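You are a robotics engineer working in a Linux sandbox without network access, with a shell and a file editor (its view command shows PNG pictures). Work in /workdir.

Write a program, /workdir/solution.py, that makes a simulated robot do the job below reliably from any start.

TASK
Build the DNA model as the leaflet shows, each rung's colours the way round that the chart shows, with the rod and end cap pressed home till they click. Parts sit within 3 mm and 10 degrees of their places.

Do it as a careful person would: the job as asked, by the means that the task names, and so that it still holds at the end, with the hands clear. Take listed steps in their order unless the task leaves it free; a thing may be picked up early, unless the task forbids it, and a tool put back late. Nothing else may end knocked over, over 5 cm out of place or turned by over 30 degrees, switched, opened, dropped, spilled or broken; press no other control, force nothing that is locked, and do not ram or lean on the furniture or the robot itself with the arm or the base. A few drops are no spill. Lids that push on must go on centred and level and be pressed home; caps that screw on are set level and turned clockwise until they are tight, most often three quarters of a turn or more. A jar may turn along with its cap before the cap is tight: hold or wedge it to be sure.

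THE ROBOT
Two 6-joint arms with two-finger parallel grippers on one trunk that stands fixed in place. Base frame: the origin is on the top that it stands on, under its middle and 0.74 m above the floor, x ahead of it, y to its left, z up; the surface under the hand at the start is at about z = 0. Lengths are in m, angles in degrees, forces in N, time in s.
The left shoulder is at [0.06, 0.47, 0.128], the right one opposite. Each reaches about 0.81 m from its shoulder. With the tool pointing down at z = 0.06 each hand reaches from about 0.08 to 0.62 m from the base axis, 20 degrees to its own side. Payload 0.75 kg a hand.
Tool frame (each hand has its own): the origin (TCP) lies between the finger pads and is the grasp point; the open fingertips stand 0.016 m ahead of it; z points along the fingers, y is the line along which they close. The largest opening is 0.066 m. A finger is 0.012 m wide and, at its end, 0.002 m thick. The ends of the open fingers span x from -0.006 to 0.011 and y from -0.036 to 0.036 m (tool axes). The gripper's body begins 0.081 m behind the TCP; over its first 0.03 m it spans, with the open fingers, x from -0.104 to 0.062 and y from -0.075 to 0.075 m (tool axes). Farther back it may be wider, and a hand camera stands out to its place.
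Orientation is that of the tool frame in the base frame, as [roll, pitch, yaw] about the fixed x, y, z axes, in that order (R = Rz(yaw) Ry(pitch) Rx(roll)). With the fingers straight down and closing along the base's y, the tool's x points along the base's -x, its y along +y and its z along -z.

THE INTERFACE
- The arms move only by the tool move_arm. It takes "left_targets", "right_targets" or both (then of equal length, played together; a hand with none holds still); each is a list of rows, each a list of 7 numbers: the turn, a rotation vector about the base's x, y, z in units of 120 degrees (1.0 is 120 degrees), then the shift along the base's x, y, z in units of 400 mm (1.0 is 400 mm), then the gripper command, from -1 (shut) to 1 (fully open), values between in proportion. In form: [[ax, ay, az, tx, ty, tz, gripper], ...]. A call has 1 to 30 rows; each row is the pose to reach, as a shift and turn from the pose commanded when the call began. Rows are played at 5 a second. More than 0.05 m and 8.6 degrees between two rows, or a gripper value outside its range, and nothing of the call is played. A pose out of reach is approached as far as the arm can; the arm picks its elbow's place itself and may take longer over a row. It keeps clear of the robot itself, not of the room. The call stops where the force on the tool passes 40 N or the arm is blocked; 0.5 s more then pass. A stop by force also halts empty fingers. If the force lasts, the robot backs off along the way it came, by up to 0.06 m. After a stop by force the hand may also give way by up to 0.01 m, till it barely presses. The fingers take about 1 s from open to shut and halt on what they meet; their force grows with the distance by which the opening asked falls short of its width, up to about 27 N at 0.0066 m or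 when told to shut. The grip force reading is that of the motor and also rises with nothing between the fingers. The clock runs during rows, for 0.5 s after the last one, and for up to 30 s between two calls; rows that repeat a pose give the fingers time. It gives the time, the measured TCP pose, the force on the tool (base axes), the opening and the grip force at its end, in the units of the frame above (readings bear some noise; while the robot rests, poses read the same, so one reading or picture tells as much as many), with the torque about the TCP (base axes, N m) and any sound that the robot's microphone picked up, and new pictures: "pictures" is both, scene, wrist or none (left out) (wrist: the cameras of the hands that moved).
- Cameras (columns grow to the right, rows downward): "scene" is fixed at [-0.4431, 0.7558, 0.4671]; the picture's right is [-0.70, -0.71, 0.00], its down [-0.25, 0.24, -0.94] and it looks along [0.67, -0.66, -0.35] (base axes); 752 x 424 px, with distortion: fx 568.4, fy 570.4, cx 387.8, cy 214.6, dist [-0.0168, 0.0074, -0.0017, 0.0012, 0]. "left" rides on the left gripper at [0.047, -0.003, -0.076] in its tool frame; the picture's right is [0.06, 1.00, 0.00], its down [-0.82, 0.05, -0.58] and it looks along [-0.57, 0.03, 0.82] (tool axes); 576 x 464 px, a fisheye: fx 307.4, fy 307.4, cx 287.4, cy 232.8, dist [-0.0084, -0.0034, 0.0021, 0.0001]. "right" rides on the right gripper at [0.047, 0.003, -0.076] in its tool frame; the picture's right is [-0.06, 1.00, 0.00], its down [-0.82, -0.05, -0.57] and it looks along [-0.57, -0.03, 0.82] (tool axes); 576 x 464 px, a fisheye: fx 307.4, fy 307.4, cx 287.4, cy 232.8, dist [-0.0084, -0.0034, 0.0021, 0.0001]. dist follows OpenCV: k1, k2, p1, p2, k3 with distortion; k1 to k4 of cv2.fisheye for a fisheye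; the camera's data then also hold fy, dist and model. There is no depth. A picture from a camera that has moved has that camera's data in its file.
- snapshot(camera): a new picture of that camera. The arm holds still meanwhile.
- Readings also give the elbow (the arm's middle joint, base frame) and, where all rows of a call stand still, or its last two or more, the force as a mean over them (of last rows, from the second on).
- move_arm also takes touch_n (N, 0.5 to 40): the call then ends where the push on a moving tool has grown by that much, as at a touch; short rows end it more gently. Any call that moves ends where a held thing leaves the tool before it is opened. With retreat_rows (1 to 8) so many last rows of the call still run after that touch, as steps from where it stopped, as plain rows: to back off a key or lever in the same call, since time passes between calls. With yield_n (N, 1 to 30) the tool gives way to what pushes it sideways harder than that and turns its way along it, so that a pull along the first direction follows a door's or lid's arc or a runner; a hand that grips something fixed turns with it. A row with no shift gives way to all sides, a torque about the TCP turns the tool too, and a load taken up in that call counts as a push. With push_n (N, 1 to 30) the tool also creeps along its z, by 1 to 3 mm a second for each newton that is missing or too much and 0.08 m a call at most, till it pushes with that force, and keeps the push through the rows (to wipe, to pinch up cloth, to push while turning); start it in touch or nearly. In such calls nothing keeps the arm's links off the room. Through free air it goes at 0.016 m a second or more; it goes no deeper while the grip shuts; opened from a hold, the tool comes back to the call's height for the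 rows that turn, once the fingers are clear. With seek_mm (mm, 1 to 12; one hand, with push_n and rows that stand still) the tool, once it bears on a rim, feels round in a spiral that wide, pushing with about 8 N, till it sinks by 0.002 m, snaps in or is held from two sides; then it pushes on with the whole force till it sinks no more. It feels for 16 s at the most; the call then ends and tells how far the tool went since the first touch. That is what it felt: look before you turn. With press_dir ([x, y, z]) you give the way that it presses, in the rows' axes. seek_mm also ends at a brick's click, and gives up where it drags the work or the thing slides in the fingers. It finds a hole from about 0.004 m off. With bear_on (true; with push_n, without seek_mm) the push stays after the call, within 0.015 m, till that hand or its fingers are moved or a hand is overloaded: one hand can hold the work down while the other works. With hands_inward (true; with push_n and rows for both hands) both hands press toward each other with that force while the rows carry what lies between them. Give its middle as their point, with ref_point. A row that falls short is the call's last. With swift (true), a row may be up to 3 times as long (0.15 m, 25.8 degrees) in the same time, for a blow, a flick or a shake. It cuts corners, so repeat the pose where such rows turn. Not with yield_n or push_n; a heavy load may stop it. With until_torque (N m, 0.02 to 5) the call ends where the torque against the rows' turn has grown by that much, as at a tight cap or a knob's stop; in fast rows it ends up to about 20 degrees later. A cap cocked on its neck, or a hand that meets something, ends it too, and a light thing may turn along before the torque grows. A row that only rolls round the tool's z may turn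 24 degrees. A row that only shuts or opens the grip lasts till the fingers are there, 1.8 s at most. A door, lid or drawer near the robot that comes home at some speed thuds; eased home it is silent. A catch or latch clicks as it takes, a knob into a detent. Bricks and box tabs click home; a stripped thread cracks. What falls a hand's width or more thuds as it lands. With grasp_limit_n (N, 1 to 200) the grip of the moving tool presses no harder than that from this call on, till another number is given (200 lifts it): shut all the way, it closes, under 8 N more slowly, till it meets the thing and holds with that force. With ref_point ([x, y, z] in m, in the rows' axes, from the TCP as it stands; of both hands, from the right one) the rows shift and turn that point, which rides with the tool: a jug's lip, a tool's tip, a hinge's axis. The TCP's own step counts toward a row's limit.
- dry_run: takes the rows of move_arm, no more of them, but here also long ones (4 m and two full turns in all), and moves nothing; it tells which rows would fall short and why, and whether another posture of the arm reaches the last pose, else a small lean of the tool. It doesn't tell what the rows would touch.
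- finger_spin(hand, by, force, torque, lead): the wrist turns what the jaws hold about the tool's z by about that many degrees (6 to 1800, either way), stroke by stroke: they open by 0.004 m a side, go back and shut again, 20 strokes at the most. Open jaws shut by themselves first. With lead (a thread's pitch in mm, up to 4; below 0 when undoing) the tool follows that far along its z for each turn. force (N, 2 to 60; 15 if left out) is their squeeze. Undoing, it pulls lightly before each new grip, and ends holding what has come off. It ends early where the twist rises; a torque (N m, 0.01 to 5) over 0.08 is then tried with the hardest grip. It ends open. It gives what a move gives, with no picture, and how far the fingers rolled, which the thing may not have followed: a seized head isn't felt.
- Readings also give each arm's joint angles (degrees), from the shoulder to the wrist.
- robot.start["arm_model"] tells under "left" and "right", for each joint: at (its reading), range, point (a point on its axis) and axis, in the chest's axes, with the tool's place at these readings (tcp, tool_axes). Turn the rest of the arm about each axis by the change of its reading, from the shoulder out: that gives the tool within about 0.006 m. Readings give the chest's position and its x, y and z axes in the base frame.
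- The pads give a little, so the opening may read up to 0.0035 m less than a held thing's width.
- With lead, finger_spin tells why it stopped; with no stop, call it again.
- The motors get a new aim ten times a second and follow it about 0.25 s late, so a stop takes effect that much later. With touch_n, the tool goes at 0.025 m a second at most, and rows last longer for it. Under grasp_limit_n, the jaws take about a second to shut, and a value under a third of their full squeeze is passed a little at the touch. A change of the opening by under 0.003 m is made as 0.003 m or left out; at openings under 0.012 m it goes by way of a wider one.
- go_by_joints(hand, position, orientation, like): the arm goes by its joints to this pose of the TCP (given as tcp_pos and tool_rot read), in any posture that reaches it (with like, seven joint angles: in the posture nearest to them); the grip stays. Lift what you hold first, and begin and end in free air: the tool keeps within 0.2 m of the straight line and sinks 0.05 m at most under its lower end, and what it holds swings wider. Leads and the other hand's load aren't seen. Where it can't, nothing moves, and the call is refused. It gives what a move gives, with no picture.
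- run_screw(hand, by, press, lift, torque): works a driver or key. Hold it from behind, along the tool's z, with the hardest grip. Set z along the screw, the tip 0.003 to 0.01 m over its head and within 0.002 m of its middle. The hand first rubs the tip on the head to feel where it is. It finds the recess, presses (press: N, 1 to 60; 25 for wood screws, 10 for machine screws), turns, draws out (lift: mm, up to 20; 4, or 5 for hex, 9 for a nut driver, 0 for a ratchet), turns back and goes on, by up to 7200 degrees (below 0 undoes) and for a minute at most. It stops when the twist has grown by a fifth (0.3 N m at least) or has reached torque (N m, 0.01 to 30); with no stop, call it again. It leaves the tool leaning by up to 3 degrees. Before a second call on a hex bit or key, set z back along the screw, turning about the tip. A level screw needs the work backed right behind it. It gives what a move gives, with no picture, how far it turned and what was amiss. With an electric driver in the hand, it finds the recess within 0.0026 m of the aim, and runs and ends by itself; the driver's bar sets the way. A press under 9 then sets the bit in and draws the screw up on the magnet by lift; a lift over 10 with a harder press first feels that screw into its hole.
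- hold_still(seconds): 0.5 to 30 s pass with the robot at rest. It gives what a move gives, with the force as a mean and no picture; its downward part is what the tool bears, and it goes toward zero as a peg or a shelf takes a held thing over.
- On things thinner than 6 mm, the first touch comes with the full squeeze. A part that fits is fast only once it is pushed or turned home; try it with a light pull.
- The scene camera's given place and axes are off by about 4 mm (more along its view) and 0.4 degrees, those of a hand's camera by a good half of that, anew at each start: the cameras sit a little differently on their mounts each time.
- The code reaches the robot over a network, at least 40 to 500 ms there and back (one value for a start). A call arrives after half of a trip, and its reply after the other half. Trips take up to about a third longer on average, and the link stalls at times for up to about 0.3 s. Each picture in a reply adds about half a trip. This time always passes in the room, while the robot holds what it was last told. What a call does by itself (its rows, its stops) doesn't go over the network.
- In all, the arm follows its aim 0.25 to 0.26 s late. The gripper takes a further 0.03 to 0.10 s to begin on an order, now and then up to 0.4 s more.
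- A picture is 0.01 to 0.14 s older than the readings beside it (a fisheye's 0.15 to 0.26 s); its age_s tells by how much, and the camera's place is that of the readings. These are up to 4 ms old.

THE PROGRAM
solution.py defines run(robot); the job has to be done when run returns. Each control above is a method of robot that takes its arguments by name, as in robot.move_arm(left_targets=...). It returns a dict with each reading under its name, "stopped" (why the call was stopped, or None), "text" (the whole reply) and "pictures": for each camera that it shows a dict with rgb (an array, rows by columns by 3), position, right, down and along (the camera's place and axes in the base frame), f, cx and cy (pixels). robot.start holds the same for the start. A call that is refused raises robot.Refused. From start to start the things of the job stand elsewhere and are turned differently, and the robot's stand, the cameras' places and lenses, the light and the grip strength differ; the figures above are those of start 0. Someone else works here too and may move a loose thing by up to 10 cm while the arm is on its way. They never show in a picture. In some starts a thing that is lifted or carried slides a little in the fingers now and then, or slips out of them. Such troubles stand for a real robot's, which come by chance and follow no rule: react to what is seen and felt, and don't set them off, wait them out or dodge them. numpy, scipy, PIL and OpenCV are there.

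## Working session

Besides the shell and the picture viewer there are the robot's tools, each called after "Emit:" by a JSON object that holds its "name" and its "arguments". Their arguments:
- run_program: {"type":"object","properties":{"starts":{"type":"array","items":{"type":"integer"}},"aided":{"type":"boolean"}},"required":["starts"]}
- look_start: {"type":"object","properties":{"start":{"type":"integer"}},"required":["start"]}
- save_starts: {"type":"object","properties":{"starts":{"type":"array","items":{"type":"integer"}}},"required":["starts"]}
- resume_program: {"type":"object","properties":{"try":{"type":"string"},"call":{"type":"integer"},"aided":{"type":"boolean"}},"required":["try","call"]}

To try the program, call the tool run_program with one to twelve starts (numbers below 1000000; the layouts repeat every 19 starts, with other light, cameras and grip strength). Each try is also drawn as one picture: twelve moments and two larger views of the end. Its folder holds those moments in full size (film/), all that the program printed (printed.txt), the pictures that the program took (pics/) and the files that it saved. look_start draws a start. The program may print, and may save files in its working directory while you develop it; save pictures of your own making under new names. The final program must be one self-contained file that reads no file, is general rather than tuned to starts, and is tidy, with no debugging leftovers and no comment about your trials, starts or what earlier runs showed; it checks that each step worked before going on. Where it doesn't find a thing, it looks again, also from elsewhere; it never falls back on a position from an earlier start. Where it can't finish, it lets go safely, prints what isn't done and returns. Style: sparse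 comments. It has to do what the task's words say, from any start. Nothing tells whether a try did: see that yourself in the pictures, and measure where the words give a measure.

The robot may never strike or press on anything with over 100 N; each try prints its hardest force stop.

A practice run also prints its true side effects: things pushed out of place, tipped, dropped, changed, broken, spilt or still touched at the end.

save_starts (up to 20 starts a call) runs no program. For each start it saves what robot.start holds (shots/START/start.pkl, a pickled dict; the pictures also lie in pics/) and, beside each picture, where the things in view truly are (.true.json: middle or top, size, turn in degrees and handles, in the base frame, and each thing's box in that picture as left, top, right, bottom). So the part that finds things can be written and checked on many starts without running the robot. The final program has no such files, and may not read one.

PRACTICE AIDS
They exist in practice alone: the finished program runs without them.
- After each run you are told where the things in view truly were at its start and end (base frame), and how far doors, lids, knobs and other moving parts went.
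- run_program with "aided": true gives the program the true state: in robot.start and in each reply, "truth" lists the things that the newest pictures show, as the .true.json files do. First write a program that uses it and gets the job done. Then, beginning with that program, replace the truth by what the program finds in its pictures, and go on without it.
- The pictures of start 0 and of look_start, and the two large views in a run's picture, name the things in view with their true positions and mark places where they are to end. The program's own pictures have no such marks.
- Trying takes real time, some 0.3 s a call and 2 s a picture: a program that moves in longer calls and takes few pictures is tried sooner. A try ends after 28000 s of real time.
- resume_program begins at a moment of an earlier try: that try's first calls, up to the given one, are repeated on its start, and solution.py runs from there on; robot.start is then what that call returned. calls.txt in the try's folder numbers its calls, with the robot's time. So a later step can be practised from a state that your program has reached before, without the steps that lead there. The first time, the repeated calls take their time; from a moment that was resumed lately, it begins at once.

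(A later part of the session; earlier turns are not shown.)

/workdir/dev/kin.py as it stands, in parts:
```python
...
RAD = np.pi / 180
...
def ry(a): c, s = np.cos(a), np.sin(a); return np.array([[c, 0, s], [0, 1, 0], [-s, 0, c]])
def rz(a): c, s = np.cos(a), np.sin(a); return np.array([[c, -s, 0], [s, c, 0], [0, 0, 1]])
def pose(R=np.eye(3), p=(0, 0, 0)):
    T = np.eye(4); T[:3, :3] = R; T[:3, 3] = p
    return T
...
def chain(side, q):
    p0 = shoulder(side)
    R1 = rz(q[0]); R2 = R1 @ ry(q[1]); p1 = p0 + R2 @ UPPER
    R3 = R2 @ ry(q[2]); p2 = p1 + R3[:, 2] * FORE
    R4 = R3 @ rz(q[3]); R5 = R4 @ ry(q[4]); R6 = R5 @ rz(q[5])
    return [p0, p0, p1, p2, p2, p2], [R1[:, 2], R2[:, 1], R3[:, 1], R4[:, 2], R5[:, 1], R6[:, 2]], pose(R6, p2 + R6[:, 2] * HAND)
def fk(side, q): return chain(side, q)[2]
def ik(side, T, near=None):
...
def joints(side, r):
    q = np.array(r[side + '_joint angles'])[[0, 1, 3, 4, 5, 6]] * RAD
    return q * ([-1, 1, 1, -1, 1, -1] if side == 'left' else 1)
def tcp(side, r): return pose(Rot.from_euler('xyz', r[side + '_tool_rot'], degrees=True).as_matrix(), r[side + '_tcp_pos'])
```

```bash
cd /workdir; python3 -c "
import sys; sys.path.insert(0,'dev')
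from kin import *
import pickle
np.set_printoptions(precision=2,suppress=True,linewidth=200)
D=pickle.load(open('runs/004_start1/data.pkl','rb'))
last=None; prev=None
for half in (D[:139],D[139:]):
  for j in range(6):
    S=[(ik('right',T),ik('right',tcp('right',r))) for t,T,r in half if t==f'j{j}']
    q0=ik('right',half[0][1])
    if half is not None:
        print(j,'cmd',np.array([(a-q0)[j]/RAD for a,b in S])) if j in (0,3) else 0
        print(j,'mea',np.array([(b-q0)[j]/RAD for a,b in S]))
  print(q0/RAD)
  for t,T,r in half[108:126]:
    a=ik('right',T); b=ik('right',tcp('right',r))
    if prev is not None: print(t,'move',(a-prev)/RAD,'err',(b-a)/RAD,(tcp('right',r)-T)[:3,3]*1000, r['right_wrist_force'],r['time'])
    prev=b
"
```

```text
0 cmd [ 0.15  0.3   0.45  0.6   0.75  0.9   0.75  0.6   0.45  0.3   0.15  0.   -0.15 -0.3  -0.45 -0.6  -0.3   0.  ]
0 mea [-0.37 -0.19 -0.21 -0.07  0.13  0.19  0.2   0.21  0.23  0.16 -0.02 -0.17 -0.36 -0.47 -0.76 -0.93 -0.94 -0.71]
1 mea [0.5  0.5  0.45 0.5  0.62 0.82 0.83 0.84 0.81 0.79 0.81 0.78 0.77 0.75 0.57 0.42 0.42 0.38]
2 mea [-0.02  0.13  0.11  0.34  0.64  0.79  0.79  0.85  0.77  0.63  0.53  0.16  0.21  0.06  0.    0.03 -0.03  0.01]
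3 cmd [ 0.4  0.8  1.2  1.6  2.   2.4  2.   1.6  1.2  0.8  0.4  0.  -0.4 -0.8 -1.2 -1.6 -0.8  0. ]
3 mea [1.65 2.43 2.65 2.72 3.69 3.87 3.6  3.38 2.83 2.46 2.28 1.43 1.45 1.07 0.58 0.06 0.75 1.39]
4 mea [ 0.35  0.75  1.71  1.9   2.34  2.6   2.51  2.04  1.47  1.02  1.11  0.38 -0.25 -0.14 -0.72 -1.19 -0.78 -0.04]
5 mea [-1.34 -0.97 -0.54 -0.23  0.25  0.25  0.56  0.38  0.05 -0.28 -0.51 -0.67 -1.54 -1.93 -2.14 -2.15 -2.25 -1.95]
[69.28  3.02 89.06 -6.61 53.46 11.57]
rand move [ 1.26 -1.51 -2.98 -7.56  3.76  6.91] err [-0.74  0.99  0.32  1.69  0.23 -1.68] [  1.54   0.01 -12.08] [0.9, -0.1, -1.8] 117.5
again move [ 0.74 -0.99 -0.32 -1.69 -0.23  1.68] err [-0.76  0.95  0.29  1.68  0.19 -1.7 ] [  1.74   0.01 -11.48] [1.2, 0.1, -2.0] 118.9
rand move [ 0.58  1.81  2.72  9.34 -0.16 -9.23] err [-0.52 -0.29 -0.31  0.95 -0.05 -0.5 ] [1.71 0.04 4.63] [1.6, 1.2, 3.1] 120.2
again move [ 0.52  0.29  0.31 -0.95  0.05  0.5 ] err [-0.52 -0.27 -0.3   0.95 -0.08 -0.49] [1.71 0.14 4.43] [1.0, -0.3, 3.9] 121.7
rand move [  2.02  -3.9    1.41 -10.06   0.65   6.96] err [-0.85  1.03 -1.04  1.99  0.56 -1.95] [ 2.3   2.72 -3.05] [2.2, 5.5, 1.5] 122.7
again move [ 0.85 -1.03  1.04 -1.99 -0.56  1.95] err [-0.87  0.98 -0.96  2.06  0.51 -2.09] [ 2.2   2.52 -3.15] [1.7, 4.3, 0.5] 124.1
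rand move [-2.47  1.35 -3.25 -2.68 -2.82  3.36] err [-0.53 -0.06  0.22  1.91  0.38 -2.  ] [-1.45 -1.65 -2.76] [-1.2, -4.7, -2.2] 125.2
again move [ 0.53  0.06 -0.22 -1.91 -0.38  2.  ] err [-0.5  -0.09  0.15  1.87  0.38 -1.96] [-1.55 -1.45 -2.06] [-1.7, -5.1, -1.9] 126.7
rand move [ 2.4  -0.15  5.66  8.41 -0.2   2.  ] err [-0.87  0.1  -0.75  0.78 -0.11 -1.51] [5.67 1.1  4.58] [2.6, 3.7, 4.9] 127.9
again move [ 0.87 -0.1   0.75 -0.78  0.11  1.51] err [-0.87  0.07 -0.69  0.93 -0.07 -1.58] [5.17 0.9  4.28] [1.8, 3.6, 5.0] 129.3
rand move [ 1.31 -0.04 -4.49 -4.04 -1.85 -2.51] err [-0.62 -0.03  1.35  1.49  0.04 -0.61] [-0.35 -4.2  -9.92] [-0.6, -2.6, -2.4] 130.6
rand move [-0.6   3.03  3.44 -5.85  0.51  0.75] err [ 0.01 -1.47 -0.56  1.35 -0.2  -1.3 ] [-3.62  1.57 16.05] [-0.3, 1.8, 10.5] 131.8
rand move [ 0.64 -1.84 -2.7   5.04 -3.94  4.91] err [-0.25  0.76  0.5   1.25  0.74 -1.18] [ -1.67  -1.16 -12.  ] [0.0, -0.9, -1.7] 133.1
rand move [-2.81  2.21  1.87 -9.06  7.06 -5.59] err [ 0.44 -0.94 -0.95  1.68 -0.49 -0.67] [-6.61  6.55 14.25] [0.0, 4.5, 8.5] 134.6
rand move [ 1.08 -3.16 -1.07  5.   -7.26  0.59] err [-1.13  0.63  1.05  2.01  0.48 -1.93] [  2.97  -4.19 -14.43] [0.6, -0.1, -2.7] 135.8
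rand move [ 1.54 -0.34 -3.2  -4.6   0.33  9.37] err [-0.81  0.29  0.84  1.61  0.26 -1.82] [ 1.75 -3.03 -9.8 ] [0.5, -1.9, -2.2] 136.8
rand move [-0.42  4.17  0.8  -7.31  3.71  4.88] err [ 0.09 -0.67  0.27  1.42 -0.27 -1.23] [-5.02  0.64  3.62] [0.3, 0.3, 2.5] 138.1
0 cmd [ 0.15  0.3   0.45  0.6   0.75  0.9   0.75  0.6   0.45  0.3   0.15 -0.   -0.15 -0.3  -0.45 -0.6  -0.3  -0.  ]
0 mea [-0.11 -0.13 -0.05 -0.21 -0.28 -0.22 -0.17 -0.17 -0.32 -0.26 -0.32 -0.64 -0.99 -0.98 -1.04 -1.35 -1.42 -1.  ]
1 mea [-1.14 -1.13 -0.82 -0.81 -0.52 -0.46 -0.4  -0.37 -0.4  -0.42 -0.59 -0.58 -0.62 -0.64 -1.07 -1.12 -1.15 -1.17]
2 mea [0.19 0.23 0.44 0.59 0.59 0.68 0.76 0.74 0.75 0.76 0.76 0.73 0.44 0.44 0.41 0.11 0.02 0.04]
3 cmd [ 0.4  0.8  1.2  1.6  2.   2.4  2.   1.6  1.2  0.8  0.4 -0.  -0.4 -0.8 -1.2 -1.6 -0.8 -0. ]
3 mea [4.78 4.66 5.29 5.48 6.41 7.29 7.02 6.26 5.59 5.32 5.12 3.63 4.1  3.58 3.82 3.22 3.38 3.77]
4 mea [2.27 2.9  2.88 3.53 4.   4.01 3.94 3.63 3.15 2.76 2.26 1.81 1.68 1.24 0.79 0.34 0.94 2.08]
5 mea [-4.36 -3.84 -3.8  -3.9  -2.72 -3.32 -3.55 -2.28 -2.28 -3.88 -3.81 -4.4  -4.48 -4.45 -5.73 -5.85 -6.2  -4.22]
[ 52.15 -14.22 143.48  15.92  16.6  -21.73]
j5 move [-15.42 -19.22  54.97  25.84 -38.15 -37.19] err [-0.98 -1.13  0.09  3.51  1.82 -4.22] [-2.1 -3.1  3.5] [1.5, 0.0, -0.3] 269.6
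rand move [-1.96  0.32 -2.62 -1.68 -4.53  6.65] err [-1.39 -0.45  0.69  7.18  2.08 -8.03] [-4.88 -5.41 -3.98] [-1.5, 0.1, -2.1] 270.8
again move [ 1.39  0.45 -0.69 -7.18 -2.08  8.03] err [-1.34 -0.45  0.57  6.71  2.14 -7.45] [-4.58 -5.11 -3.48] [-1.8, 0.5, -2.1] 272.3
rand move [  6.94  -0.98   4.15 -13.83  -0.85   4.17] err [-1.54 -0.62 -0.81  5.2   2.24 -6.1 ] [ 1.74 -0.96  5.  ] [2.9, 2.9, -0.4] 273.5
again move [ 1.54  0.62  0.81 -5.2  -2.24  6.1 ] err [-1.6  -0.67 -0.74  5.51  2.25 -6.53] [ 1.54 -1.26  4.9 ] [2.8, 2.8, -0.9] 275.0
rand move [-1.13  5.77  0.21 -2.52 -3.59 11.73] err [-0.65 -1.82 -0.1   4.25  2.46 -5.02] [-3.92 -1.27  7.24] [-0.1, -0.6, 0.2] 276.2
again move [ 0.65  1.82  0.1  -4.25 -2.46  5.02] err [-0.7  -1.74 -0.12  4.25  2.5  -5.07] [-3.82 -1.47  6.84] [-0.1, -1.6, 0.9] 277.7
rand move [ 3.05 -1.05 -2.47  3.98 -1.95 -3.1 ] err [-0.77 -0.19  0.48  3.2   1.66 -3.1 ] [-3.88 -4.78 -4.03] [-1.1, 0.0, -2.4] 278.9
again move [ 0.77  0.19 -0.48 -3.2  -1.66  3.1 ] err [-0.79 -0.21  0.43  3.49  1.68 -3.47] [-3.78 -4.38 -3.53] [-0.6, -0.1, -1.3] 280.4
rand move [ 0.79  2.02  1.52 -3.93  5.63 10.26] err [-0.81 -1.21 -0.28  2.33  1.31 -2.65] [0.23 0.55 7.16] [-0.3, 0.2, 1.3] 281.6
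again move [ 0.81  1.21  0.28 -2.33 -1.31  2.65] err [-0.73 -1.16 -0.27  2.46  1.65 -2.47] [-1.27  0.25  6.46] [1.0, 0.2, 1.3] 283.1
rand move [ 0.61 -2.23 -2.89 -5.92 -4.18 -4.51] err [-1.46 -0.41  0.66  4.95  2.14 -5.6 ] [-4.25 -6.5  -3.9 ] [-0.8, 0.7, -2.6] 284.3
rand move [-1.33  4.39  1.86 -6.05 -8.38  9.9 ] err [-1.56 -1.42 -0.14  7.    1.97 -8.16] [ 0.15 -1.87  7.04] [1.0, 1.2, 2.0] 285.4
rand move [ 2.33 -3.51  2.66 -7.08 -4.22 11.12] err [ -2.02  -0.57  -0.28   9.37   2.11 -10.61] [ 1.39 -2.74  2.67] [1.4, 3.9, 0.7] 286.6
rand move [  4.75   3.57  -3.69 -13.98   5.88   3.68] err [-1.76 -1.32  0.47  5.54  2.27 -6.2 ] [-2.47 -6.51  2.06] [-1.5, -3.0, 0.2] 287.9
rand move [-0.64  1.39  3.39 -6.92 -4.34 12.79] err [-1.24 -1.44 -0.32  5.11  2.25 -6.32] [-1.3  -1.21  6.73] [0.9, 3.5, 0.5] 289.2
rand move [-1.16  0.15 -5.07  2.73 -7.2   2.14] err [-1.87 -1.31  1.02  8.3   2.79 -9.39] [-5.21 -8.9  -2.34] [-1.0, 0.2, -1.9] 290.4
rand move [ 6.04  1.81  4.08 -7.82  7.14  6.18] err [-2.32 -1.82  0.36  4.3   1.89 -5.71] [ 1.6  -5.38  6.41] [0.7, -0.7, 1.8] 291.9
```

```bash
cd /workdir; python3 -c "
import sys; sys.path.insert(0,'dev')
from kin import *
import pickle
np.set_printoptions(precision=2,suppress=True,linewidth=200)
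D=pickle.load(open('runs/004_start1/data.pkl','rb'))
def jac(side,q):
    P,A,T=chain(side,q)
    return np.array([np.r_[np.cross(a,T[:3,3]-p),a] for p,a in zip(P,A)]).T
for half in (D[:139],D[139:]):
  E=[];TA=[];MV=[];prev=None;W=[]
  for t,T,r in half:
    a=ik('right',T); b=ik('right',tcp('right',r))
    w=np.r_[r['right_wrist_force'],r['right_moment']]
    E.append((b-a)/RAD);TA.append(jac('right',b).T@w);MV.append((b-prev)/RAD if prev is not None else 0*b);prev=b
    W.append(np.r_[(tcp('right',r)-T)[:3,3]*1000,Rot.from_matrix(tcp('right',r)[:3,:3]@T[:3,:3].T).as_rotvec(degrees=True)])
  E,TA,MV,W=map(np.array,(E,TA,MV,W))
  for j in range(6):
    k=np.polyfit(E[:,j],TA[:,j],1); res=TA[:,j]-np.polyval(k,E[:,j])
    p=MV[:,j]>.6; n=MV[:,j]<-.6
    print(j,'kp Nm/deg',k,'res',res.std().round(3),'pos err',E[p,j].mean().round(2),E[p,j].std().round(2),'tau',TA[p,j].mean().round(2),'neg err',E[n,j].mean().round(2),E[n,j].std().round(2),'tau',TA[n,j].mean().round(2))
  for i in range(0,139,14): print(i,W[i:i+14].mean(0))
print(D[5][2]['text'])
"
```

```text
0 kp Nm/deg [1.   0.41] res 0.282 pos err -0.7 0.2 tau -0.26 neg err 0.07 0.74 tau 0.56
1 kp Nm/deg [ 1.3  -0.39] res 0.711 pos err -0.48 0.45 tau -1.17 neg err 0.52 0.74 tau -0.24
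2 kp Nm/deg [ 2.03 -0.29] res 0.953 pos err -0.58 0.51 tau -2.72 neg err 0.76 0.48 tau 1.35
3 kp Nm/deg [ 0.1  -0.19] res 0.1 pos err 1.35 0.33 tau -0.06 neg err 1.61 0.26 tau -0.08
4 kp Nm/deg [ 0.86 -0.45] res 0.56 pos err 0.32 0.44 tau -0.14 neg err 0.25 0.32 tau -0.01
5 kp Nm/deg [0.1  0.12] res 0.056 pos err -1.53 0.3 tau -0.04 neg err -1.04 0.54 tau -0.03
0 [-0.13  0.67 -5.71 -0.66  1.04  0.55]
14 [-0.01 -0.85 -3.41 -0.41  1.05  0.53]
28 [ 1.15  0.08 -5.64 -0.7   0.89  0.45]
42 [-0.25 -1.46 -5.73 -0.8   0.98  0.49]
56 [-0.56 -0.79 -3.32 -0.47  1.11  0.51]
70 [-0.47 -0.93 -3.37 -0.39  1.    0.55]
84 [-0.43 -0.58 -2.92 -0.36  0.83  0.71]
98 [-0.16 -0.25 -3.53 -0.23  1.08  0.37]
112 [ 0.11  0.03 -0.71  0.03  0.75  0.62]
126 [-1.51 -0.03 -1.37 -0.18  0.77  0.73]
0 kp Nm/deg [0.06 0.05] res 0.251 pos err -1.56 0.41 tau -0.12 neg err -1.23 0.45 tau 0.2
1 kp Nm/deg [0.61 0.74] res 0.303 pos err -1.42 0.26 tau -0.03 neg err -0.65 0.33 tau 0.54
2 kp Nm/deg [ 1.87 -0.26] res 0.46 pos err -0.28 0.3 tau -1.09 neg err 0.61 0.18 tau 1.09
3 kp Nm/deg [ 0.02 -0.11] res 0.074 pos err 4.87 1.61 tau 0.02 neg err 4.19 0.79 tau -0.02
4 kp Nm/deg [ 0.23 -0.41] res 0.276 pos err 1.95 0.3 tau 0.04 neg err 2.23 0.3 tau 0.07
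5 kp Nm/deg [-0.   -0.01] res 0.038 pos err -4.61 1.16 tau -0.02 neg err -5.43 1.28 tau 0.03
0 [-4.3  -2.11  3.    0.37  1.1   0.73]
14 [-3.17 -2.78  3.32  0.44  0.93  0.66]
28 [-2.75 -2.59  1.94  0.23  1.07  0.76]
42 [-3.03 -4.29  1.82  0.22  1.17  0.44]
56 [-2.81 -2.83  3.43  0.34  0.99  0.82]
70 [-2.06 -3.47  3.43  0.29  0.94  0.69]
84 [-2.63 -3.15  3.08  0.31  1.08  0.69]
98 [-2.29 -3.41  2.34  0.2   1.16  0.52]
112 [-1.79 -3.25  3.12  0.28  1.06  0.7 ]
126 [-2.87 -4.6   1.41  0.03  1.29  0.55]
time: 8.0
left_tcp_pos: [0.2805, 0.0691, 0.2638]
left_tool_rot: [179.0, -0.7, 179.6]
left_wrist_force: [0.3, -1.0, 1.8]
left_moment: [0.06, 0.0, 0.02]
left_grip_width: 0.066
left_gripper_force: 0.0
left_joint angles: [61.1, 23.4, 0.0, 50.4, 0.2, 107.4, 60.8]
left_elbow: [0.144, 0.318, 0.38]
right_tcp_pos: [0.2459, -0.0174, 0.2447]
right_tool_rot: [179.4, 33.9, -119.3]
right_wrist_force: [2.1, 4.7, 2.1]
right_moment: [-0.04, 0.0, 0.03]
right_grip_width: 0.066
right_gripper_force: 0.1
right_joint angles: [69.4, 3.7, 0.0, 88.8, -5.3, 54.0, 10.4]
right_elbow: [0.088, -0.396, 0.4241]
right joints allow a turn about the tool's z of: [160.0, -180.0]
chest position: [-0.0, 0.0, 0.128]
chest axes: [[1.0, 0.0, 0.0], [0.0, 1.0, 0.0], [0.0, 0.0, 1.0]]
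```

```bash
cd /workdir; cat > dev/arm1.py <<'EOF'
import pickle
SLACK = np.array([0.3, 0.45, 0.5, 0.12, 0.12, 0.15]) * RAD

def hand(az, pitch, p, flip=False):
    R = rz(az * RAD) @ ry((pitch + 90) * RAD)
    return pose(R @ rz(np.pi) if flip else R, p)

def between(A, B, f):
    rv = Rot.from_matrix(B[:3, :3] @ A[:3, :3].T).as_rotvec()
    return pose(Rot.from_rotvec(rv * f).as_matrix() @ A[:3, :3], A[:3, 3] + f * (B[:3, 3] - A[:3, 3]))

def apart(A, B):
    return np.linalg.norm(A[:3, 3] - B[:3, 3]), np.linalg.norm(Rot.from_matrix(B[:3, :3] @ A[:3, :3].T).as_rotvec(degrees=True))

LOG = []
class Arm:
    def __init__(s, robot, side):
        s.robot, s.side = robot, side
        s.lead = np.zeros(6); s.g = 1.0
        s.take(robot.start)
    def take(s, r):
        s.r = r
        s.T = tcp(s.side, r)
        q = joints(s.side, r)
        qi = ik(s.side, s.T, q)
        s.q = q if qi is None or np.abs(qi - q).max() > 0.5 * RAD else qi
    def play(s, qs, hold=1, **kw):
        q0, C0 = s.q, fk(s.side, s.q + s.lead)
        lead, last, rows = s.lead.copy(), s.q, []
        for q in qs:
            d = q - last; last = q
            lead = np.where(np.abs(d) > 0.02 * RAD, np.sign(d) * SLACK, lead)
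            C = fk(s.side, q + lead)
            rows.append([*Rot.from_matrix(C[:3, :3] @ C0[:3, :3].T).as_rotvec(degrees=True) / 120, *(C[:3, 3] - C0[:3, 3]) / 0.4, s.g])
        rows += rows[-1:] * hold
        s.take(s.robot.move_arm(**{s.side + '_targets': np.array(rows).tolist()}, **kw))
        s.lead = np.clip(last + lead - s.q, -SLACK, SLACK)
    def go(s, T, step=0.03, astep=7.0, g=None, **kw):
        if g is not None: s.g = g
        d, a = apart(s.T, T)
        n = max(1, int(np.ceil(max(d / step, a / astep))))
        qs, q = [], s.q
        for i in range(n):
            q = ik(s.side, between(s.T, T, (i + 1) / n), q); qs.append(q)
        while qs:
            s.play(qs[:25], **kw); qs = qs[25:]
    def settle(s, T, tol=0.0007, tries=8, **kw):
        errs = []
        for i in range(tries):
            s.go(T, **kw)
            errs.append(np.round((s.T - T)[:3, 3] * 1000, 1).tolist())
            if apart(s.T, T)[0] < tol: break
        return errs
    def snap(s, tag, **extra):
        r = dict(s.r); r.update(s.robot.snapshot(camera=s.side)); r.update(extra)
        LOG.append((tag, r))
        return r
EOF
cat dev/kin.py dev/arm1.py > solution.py; cat >> solution.py <<'EOF'

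def run(robot):
    L, R = Arm(robot, 'left'), Arm(robot, 'right')
    rng = np.random.default_rng(1)
    L.go(hand(-30, 80, [0.28, 0.35, 0.25]))
    for i in range(6):
        T = hand(60 + rng.uniform(-20, 20), 50, np.array([0.26, -0.03, 0.26]) + rng.uniform(-0.03, 0.03, 3))
        print(R.settle(T))
    # calibration views, right arm
    for az, p, P in ((20, 90, [0.3, -0.2, 0.2]), (60, 90, [0.3, -0.1, 0.15]), (60, 70, [0.3, -0.05, 0.15]), (60, 50, [0.25, -0.08, 0.12]), (60, 40, [0.25, -0.05, 0.1]),
                     (100, 40, [0.27, -0.08, 0.1]), (130, 45, [0.3, -0.1, 0.1]), (90, 90, [0.3, -0.15, 0.1]), (140, 90, [0.3, -0.15, 0.15]), (60, 90, [0.3, -0.15, 0.15]), (-20, 90, [0.3, -0.15, 0.15]), (0, 45, [0.25, -0.1, 0.1]),
                     (30, 45, [0.25, -0.1, 0.1]), (30, 90, [0.22, -0.28, 0.12]), (60, 55, [0.27, -0.02, 0.26]), (60, 55, [0.27, -0.02, 0.18]), (60, 55, [0.27, -0.02, 0.1])):
        R.go(hand(az, p, P)); R.snap('calR')
    T0 = hand(60, 80, [0.3, -0.08, 0.1]); R.go(T0); q0 = R.q.copy()
    for j in (0, 3, 5):
        for k in (1, 2, 1, 0, -1, -2, -1, 0):
            q = q0.copy(); q[j] += k * (0.7 if j == 0 else 1.5) * RAD
            R.play([q]); R.snap(f'back{j}')
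    # hand from the side
    R.go(hand(0, 90, [0.27, -0.03, 0.12]))
    L.go(hand(-90, 35, [0.27, 0.14, 0.2])); L.snap('hand', other=R.T.copy())
    L.go(hand(-90, 35, [0.30, 0.10, 0.16])); L.snap('hand', other=R.T.copy())
    R.go(hand(90, 90, [0.27, -0.05, 0.12])); L.snap('hand', other=R.T.copy())
    R.go(hand(0, 90, [0.27, -0.2, 0.2]))
    # cap and spacer
    L.go(hand(-20, 60, [0.35, 0.35, 0.15]))
    L.go(hand(-20, 50, [0.44, 0.35, 0.04])); L.snap('cap')
    L.go(hand(0, 80, [0.40, 0.50, 0.1]))
    L.go(hand(0, 80, [0.41, 0.50, 0.045])); L.snap('spacer')
    L.go(hand(0, 50, [0.39, 0.50, 0.04])); L.snap('spacer')
    for g in (1, 0.5, 0, -0.4, -1):
        L.go(L.T, g=g, hold=4); L.snap('finger')
    L.go(hand(-20, 80, [0.35, 0.35, 0.2]), g=1)
    # rod tip, back of the plate
    R.go(hand(0, 40, [0.38, -0.38, 0.28]))
    R.go(hand(0, 35, [0.425, -0.40, 0.25])); R.snap('tip')
    R.go(hand(0, 60, [0.42, -0.40, 0.27])); R.snap('tip')
    R.go(hand(0, 70, [0.33, -0.47, 0.2]))
    R.go(hand(50, 70, [0.37, -0.46, 0.1])); R.snap('plate')
    for g in (1, 0.5, 0, -0.4, -1):
        R.go(R.T, g=g, hold=4); R.snap('finger')
    pickle.dump(LOG, open('log.pkl', 'wb'))
EOF
```

```text
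(no output)
```

Emit:
{"name": "run_program", "arguments": {"starts": [1], "aided": true}}

```text
start 1: the program ran to its end; ended at 174 s after 169 calls; force stops 0; side effects: none; picture: runs/005_start1/film.png
truly, at the start (base frame, m): model foot middle [0.267, -0.002, 0.017], turned -83.0 degrees; black spacer middle [0.403, 0.501, 0.01], turned -86.0 degrees; red and green rung middle [0.24, -0.223, 0.012], turned -169.0 degrees; red and green rung middle [0.138, 0.358, 0.012], turned 5.0 degrees; yellow and blue rung middle [0.281, 0.235, 0.012], turned -6.0 degrees; yellow and blue rung middle [0.424, 0.078, 0.012], turned -80.0 degrees; yellow and blue rung middle [0.383, -0.313, 0.012], turned 1.0 degrees; red and green rung middle [0.273, 0.13, 0.012], turned -4.0 degrees; yellow and blue rung middle [0.385, -0.06, 0.012], turned 89.0 degrees; red and green rung middle [0.297, 0.343, 0.012], turned 21.0 degrees; red and green rung middle [0.423, 0.234, 0.012], turned -18.0 degrees; yellow and blue rung middle [0.276, -0.141, 0.012], turned 171.0 degrees; yellow and blue rung middle [0.433, -0.191, 0.012], turned -10.0 degrees; red and green rung middle [0.177, -0.377, 0.012], turned 81.0 degrees; name plate middle [0.378, -0.4, 0.043], turned -1.0 degrees; centre rod middle [0.451, -0.401, 0.13], turned -91.0 degrees
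truly, at the end (base frame, m): model foot middle [0.267, -0.002, 0.017], turned -83.0 degrees; black spacer middle [0.403, 0.501, 0.01], turned -86.0 degrees; red and green rung middle [0.24, -0.223, 0.012], turned -169.0 degrees; red and green rung middle [0.138, 0.358, 0.012], turned 5.0 degrees; yellow and blue rung middle [0.281, 0.235, 0.012], turned -6.0 degrees; yellow and blue rung middle [0.424, 0.078, 0.012], turned -80.0 degrees; yellow and blue rung middle [0.383, -0.313, 0.012], turned 1.0 degrees; red and green rung middle [0.273, 0.13, 0.012], turned -4.0 degrees; yellow and blue rung middle [0.385, -0.06, 0.012], turned 89.0 degrees; red and green rung middle [0.297, 0.343, 0.012], turned 21.0 degrees; red and green rung middle [0.423, 0.234, 0.012], turned -18.0 degrees; yellow and blue rung middle [0.276, -0.141, 0.012], turned 171.0 degrees; yellow and blue rung middle [0.433, -0.191, 0.012], turned -10.0 degrees; red and green rung middle [0.177, -0.377, 0.012], turned 81.0 degrees; name plate middle [0.378, -0.4, 0.043], turned -1.0 degrees; centre rod middle [0.451, -0.401, 0.13], turned -91.0 degrees
[[-0.1, 1.5, -5.1], [-2.0, -0.1, 0.8], [0.6, -1.4, 1.1], [1.3, -1.2, 0.5], [-0.4, -0.5, -0.3], [0.5, -1.0, -0.1], [-1.2, 1.7, 0.9], [-0.4, 1.4, 0.6]]
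[[-0.7, -1.3, 1.4], [0.9, -0.6, -1.6], [0.7, -0.4, 0.7], [-0.4, 0.3, 0.8], [-1.5, 0.9, 0.7], [-0.1, 0.6, -0.9], [-1.4, -0.1, -0.5], [-0.6, 0.7, -1.0]]
[[2.4, 1.6, -2.8], [-0.9, -0.3, -0.1], [0.5, -1.2, 0.7], [-0.7, -0.7, 1.2], [-1.3, 1.0, -0.7], [-0.1, -1.7, -2.0], [0.4, 1.0, 0.2], [-0.5, 0.5, -0.1]]
[[1.5, -1.0, 1.8], [-0.1, -0.7, -0.3], [0.2, 0.2, 0.5]]
[[-1.3, 1.8, 0.3], [-1.0, 0.4, 2.0], [0.7, 0.7, -0.3], [1.1, 0.6, -2.4], [-0.9, 0.6, 0.9], [-1.4, -0.1, 0.2], [-0.9, -0.8, -0.1], [0.0, -0.6, 1.5]]
[[0.5, 1.7, -0.4], [2.3, -1.2, 0.4], [0.8, 1.1, 1.9], [2.2, 0.3, -1.2], [-0.6, -0.1, 0.1]]
```

```bash
cd /workdir; cat runs/005_start1/printed.txt;  python3 -c "
import pickle,cv2,numpy as np
L=pickle.load(open('runs/005_start1/log.pkl','rb'))
ims=[list(r['pictures'].values())[0]['rgb'][::-1,::-1,::-1] for t,r in L if t in('hand','cap','spacer','tip','plate')]
cv2.imwrite('/tmp/b.png',np.vstack([np.hstack(ims[i:i+3]) for i in (0,3,6)]))
"
```

```text
[[-0.1, 1.5, -5.1], [-2.0, -0.1, 0.8], [0.6, -1.4, 1.1], [1.3, -1.2, 0.5], [-0.4, -0.5, -0.3], [0.5, -1.0, -0.1], [-1.2, 1.7, 0.9], [-0.4, 1.4, 0.6]]
[[-0.7, -1.3, 1.4], [0.9, -0.6, -1.6], [0.7, -0.4, 0.7], [-0.4, 0.3, 0.8], [-1.5, 0.9, 0.7], [-0.1, 0.6, -0.9], [-1.4, -0.1, -0.5], [-0.6, 0.7, -1.0]]
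[[2.4, 1.6, -2.8], [-0.9, -0.3, -0.1], [0.5, -1.2, 0.7], [-0.7, -0.7, 1.2], [-1.3, 1.0, -0.7], [-0.1, -1.7, -2.0], [0.4, 1.0, 0.2], [-0.5, 0.5, -0.1]]
[[1.5, -1.0, 1.8], [-0.1, -0.7, -0.3], [0.2, 0.2, 0.5]]
[[-1.3, 1.8, 0.3], [-1.0, 0.4, 2.0], [0.7, 0.7, -0.3], [1.1, 0.6, -2.4], [-0.9, 0.6, 0.9], [-1.4, -0.1, 0.2], [-0.9, -0.8, -0.1], [0.0, -0.6, 1.5]]
[[0.5, 1.7, -0.4], [2.3, -1.2, 0.4], [0.8, 1.1, 1.9], [2.2, 0.3, -1.2], [-0.6, -0.1, 0.1]]
```

View /tmp/b.png

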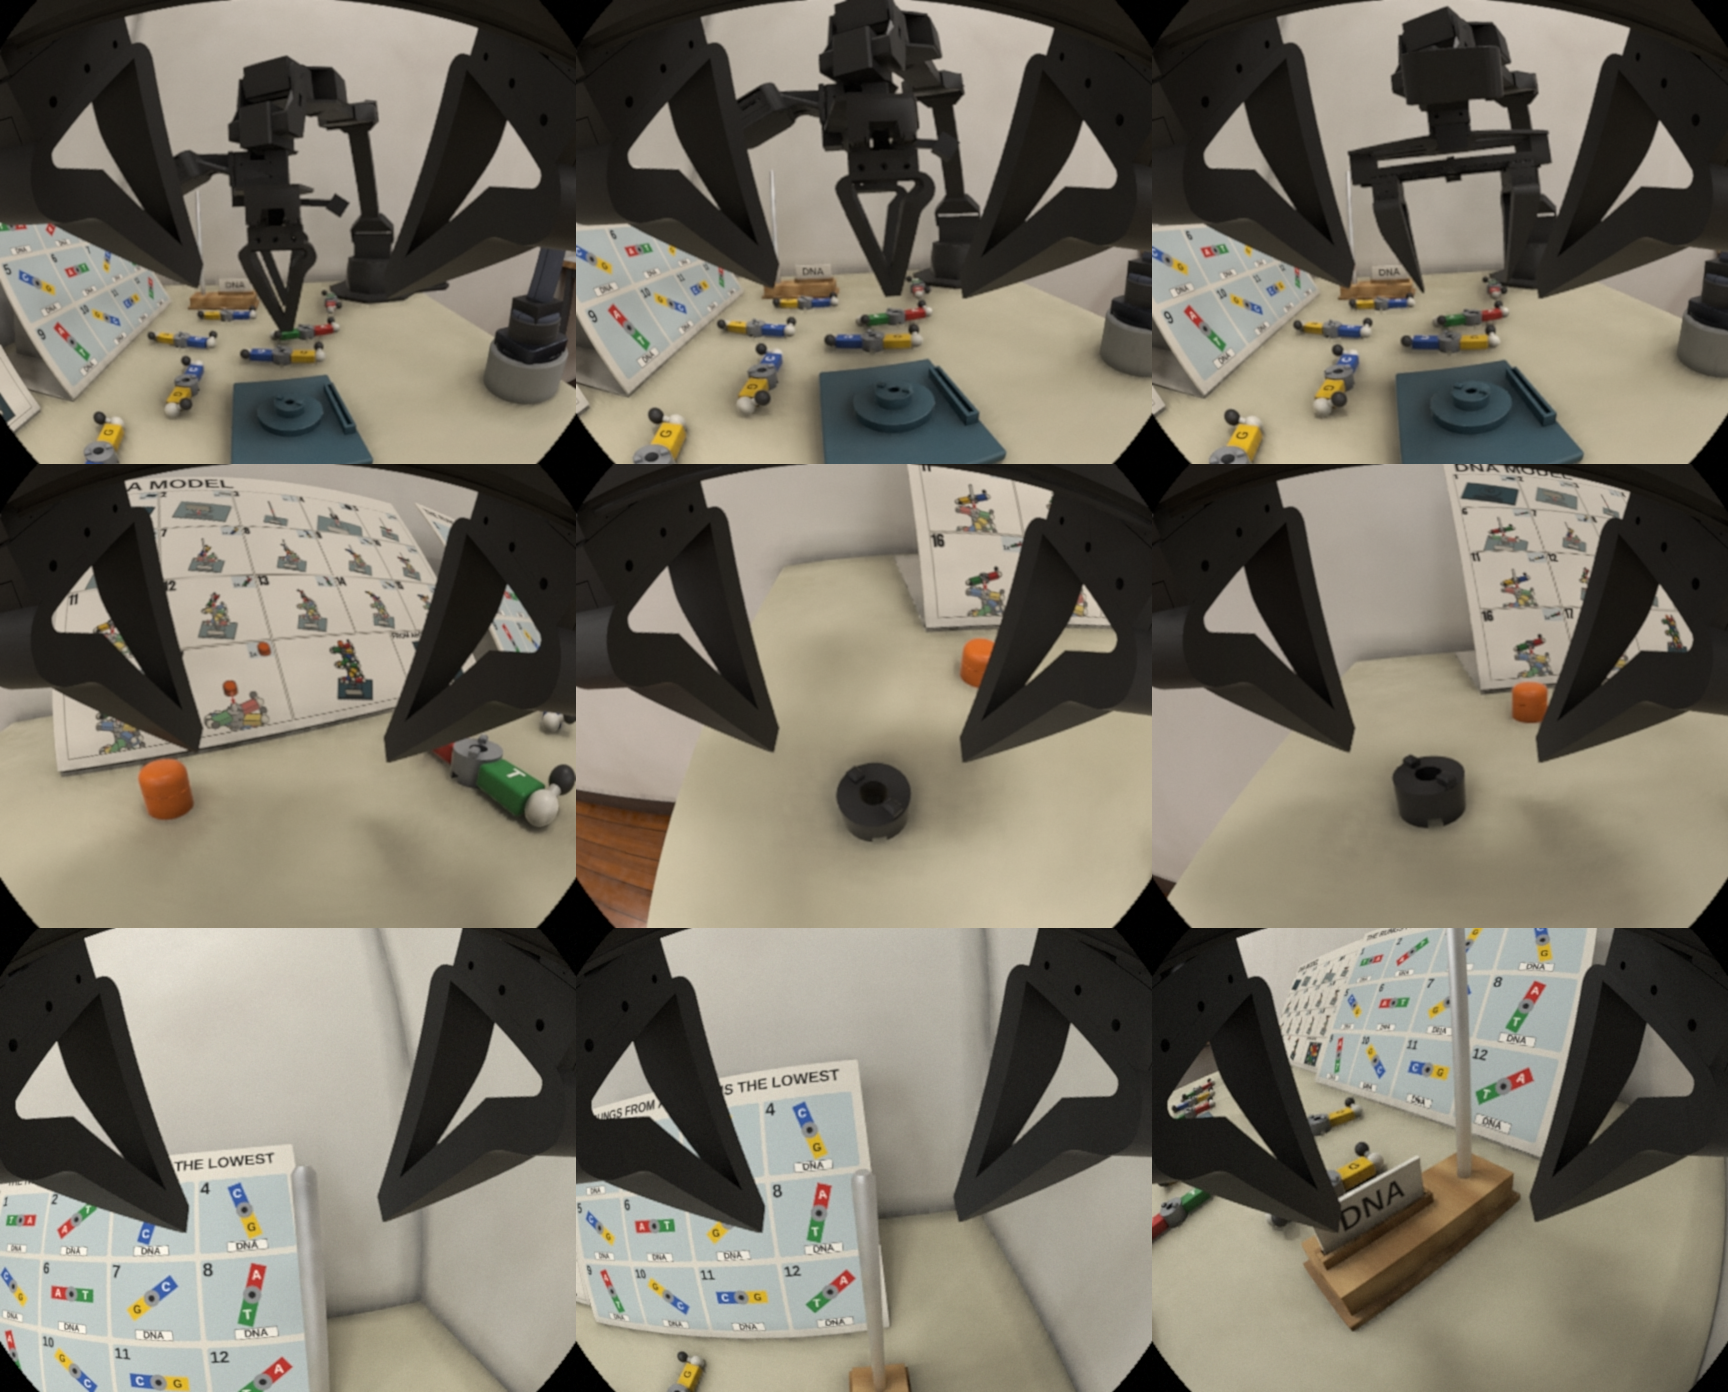

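```bash
cd /workdir; python3 -c "
import pickle,cv2,numpy as np
L=pickle.load(open('runs/005_start1/log.pkl','rb'))
ims=[list(r['pictures'].values())[0]['rgb'][::-1,::-1,::-1] for t,r in L if t in('hand','cap','spacer','tip','plate')]
g=lambda i:(255*(i/255.)**.6).astype(np.uint8)
up=lambda i,s:cv2.resize(i,None,fx=s,fy=s,interpolation=cv2.INTER_CUBIC)
a=[g(up(ims[0][50:350,130:430],2)),g(up(ims[1][0:300,130:430],2)),g(up(ims[2][0:300,150:450],2)),up(ims[6][220:295,270:345],8),up(ims[7][225:300,250:325],8),g(up(ims[5][275:375,230:330],6))]
cv2.imwrite('/tmp/a.png',np.vstack([np.hstack(a[i:i+3]) for i in (0,3)]))
"
```

```text
(no output)
```

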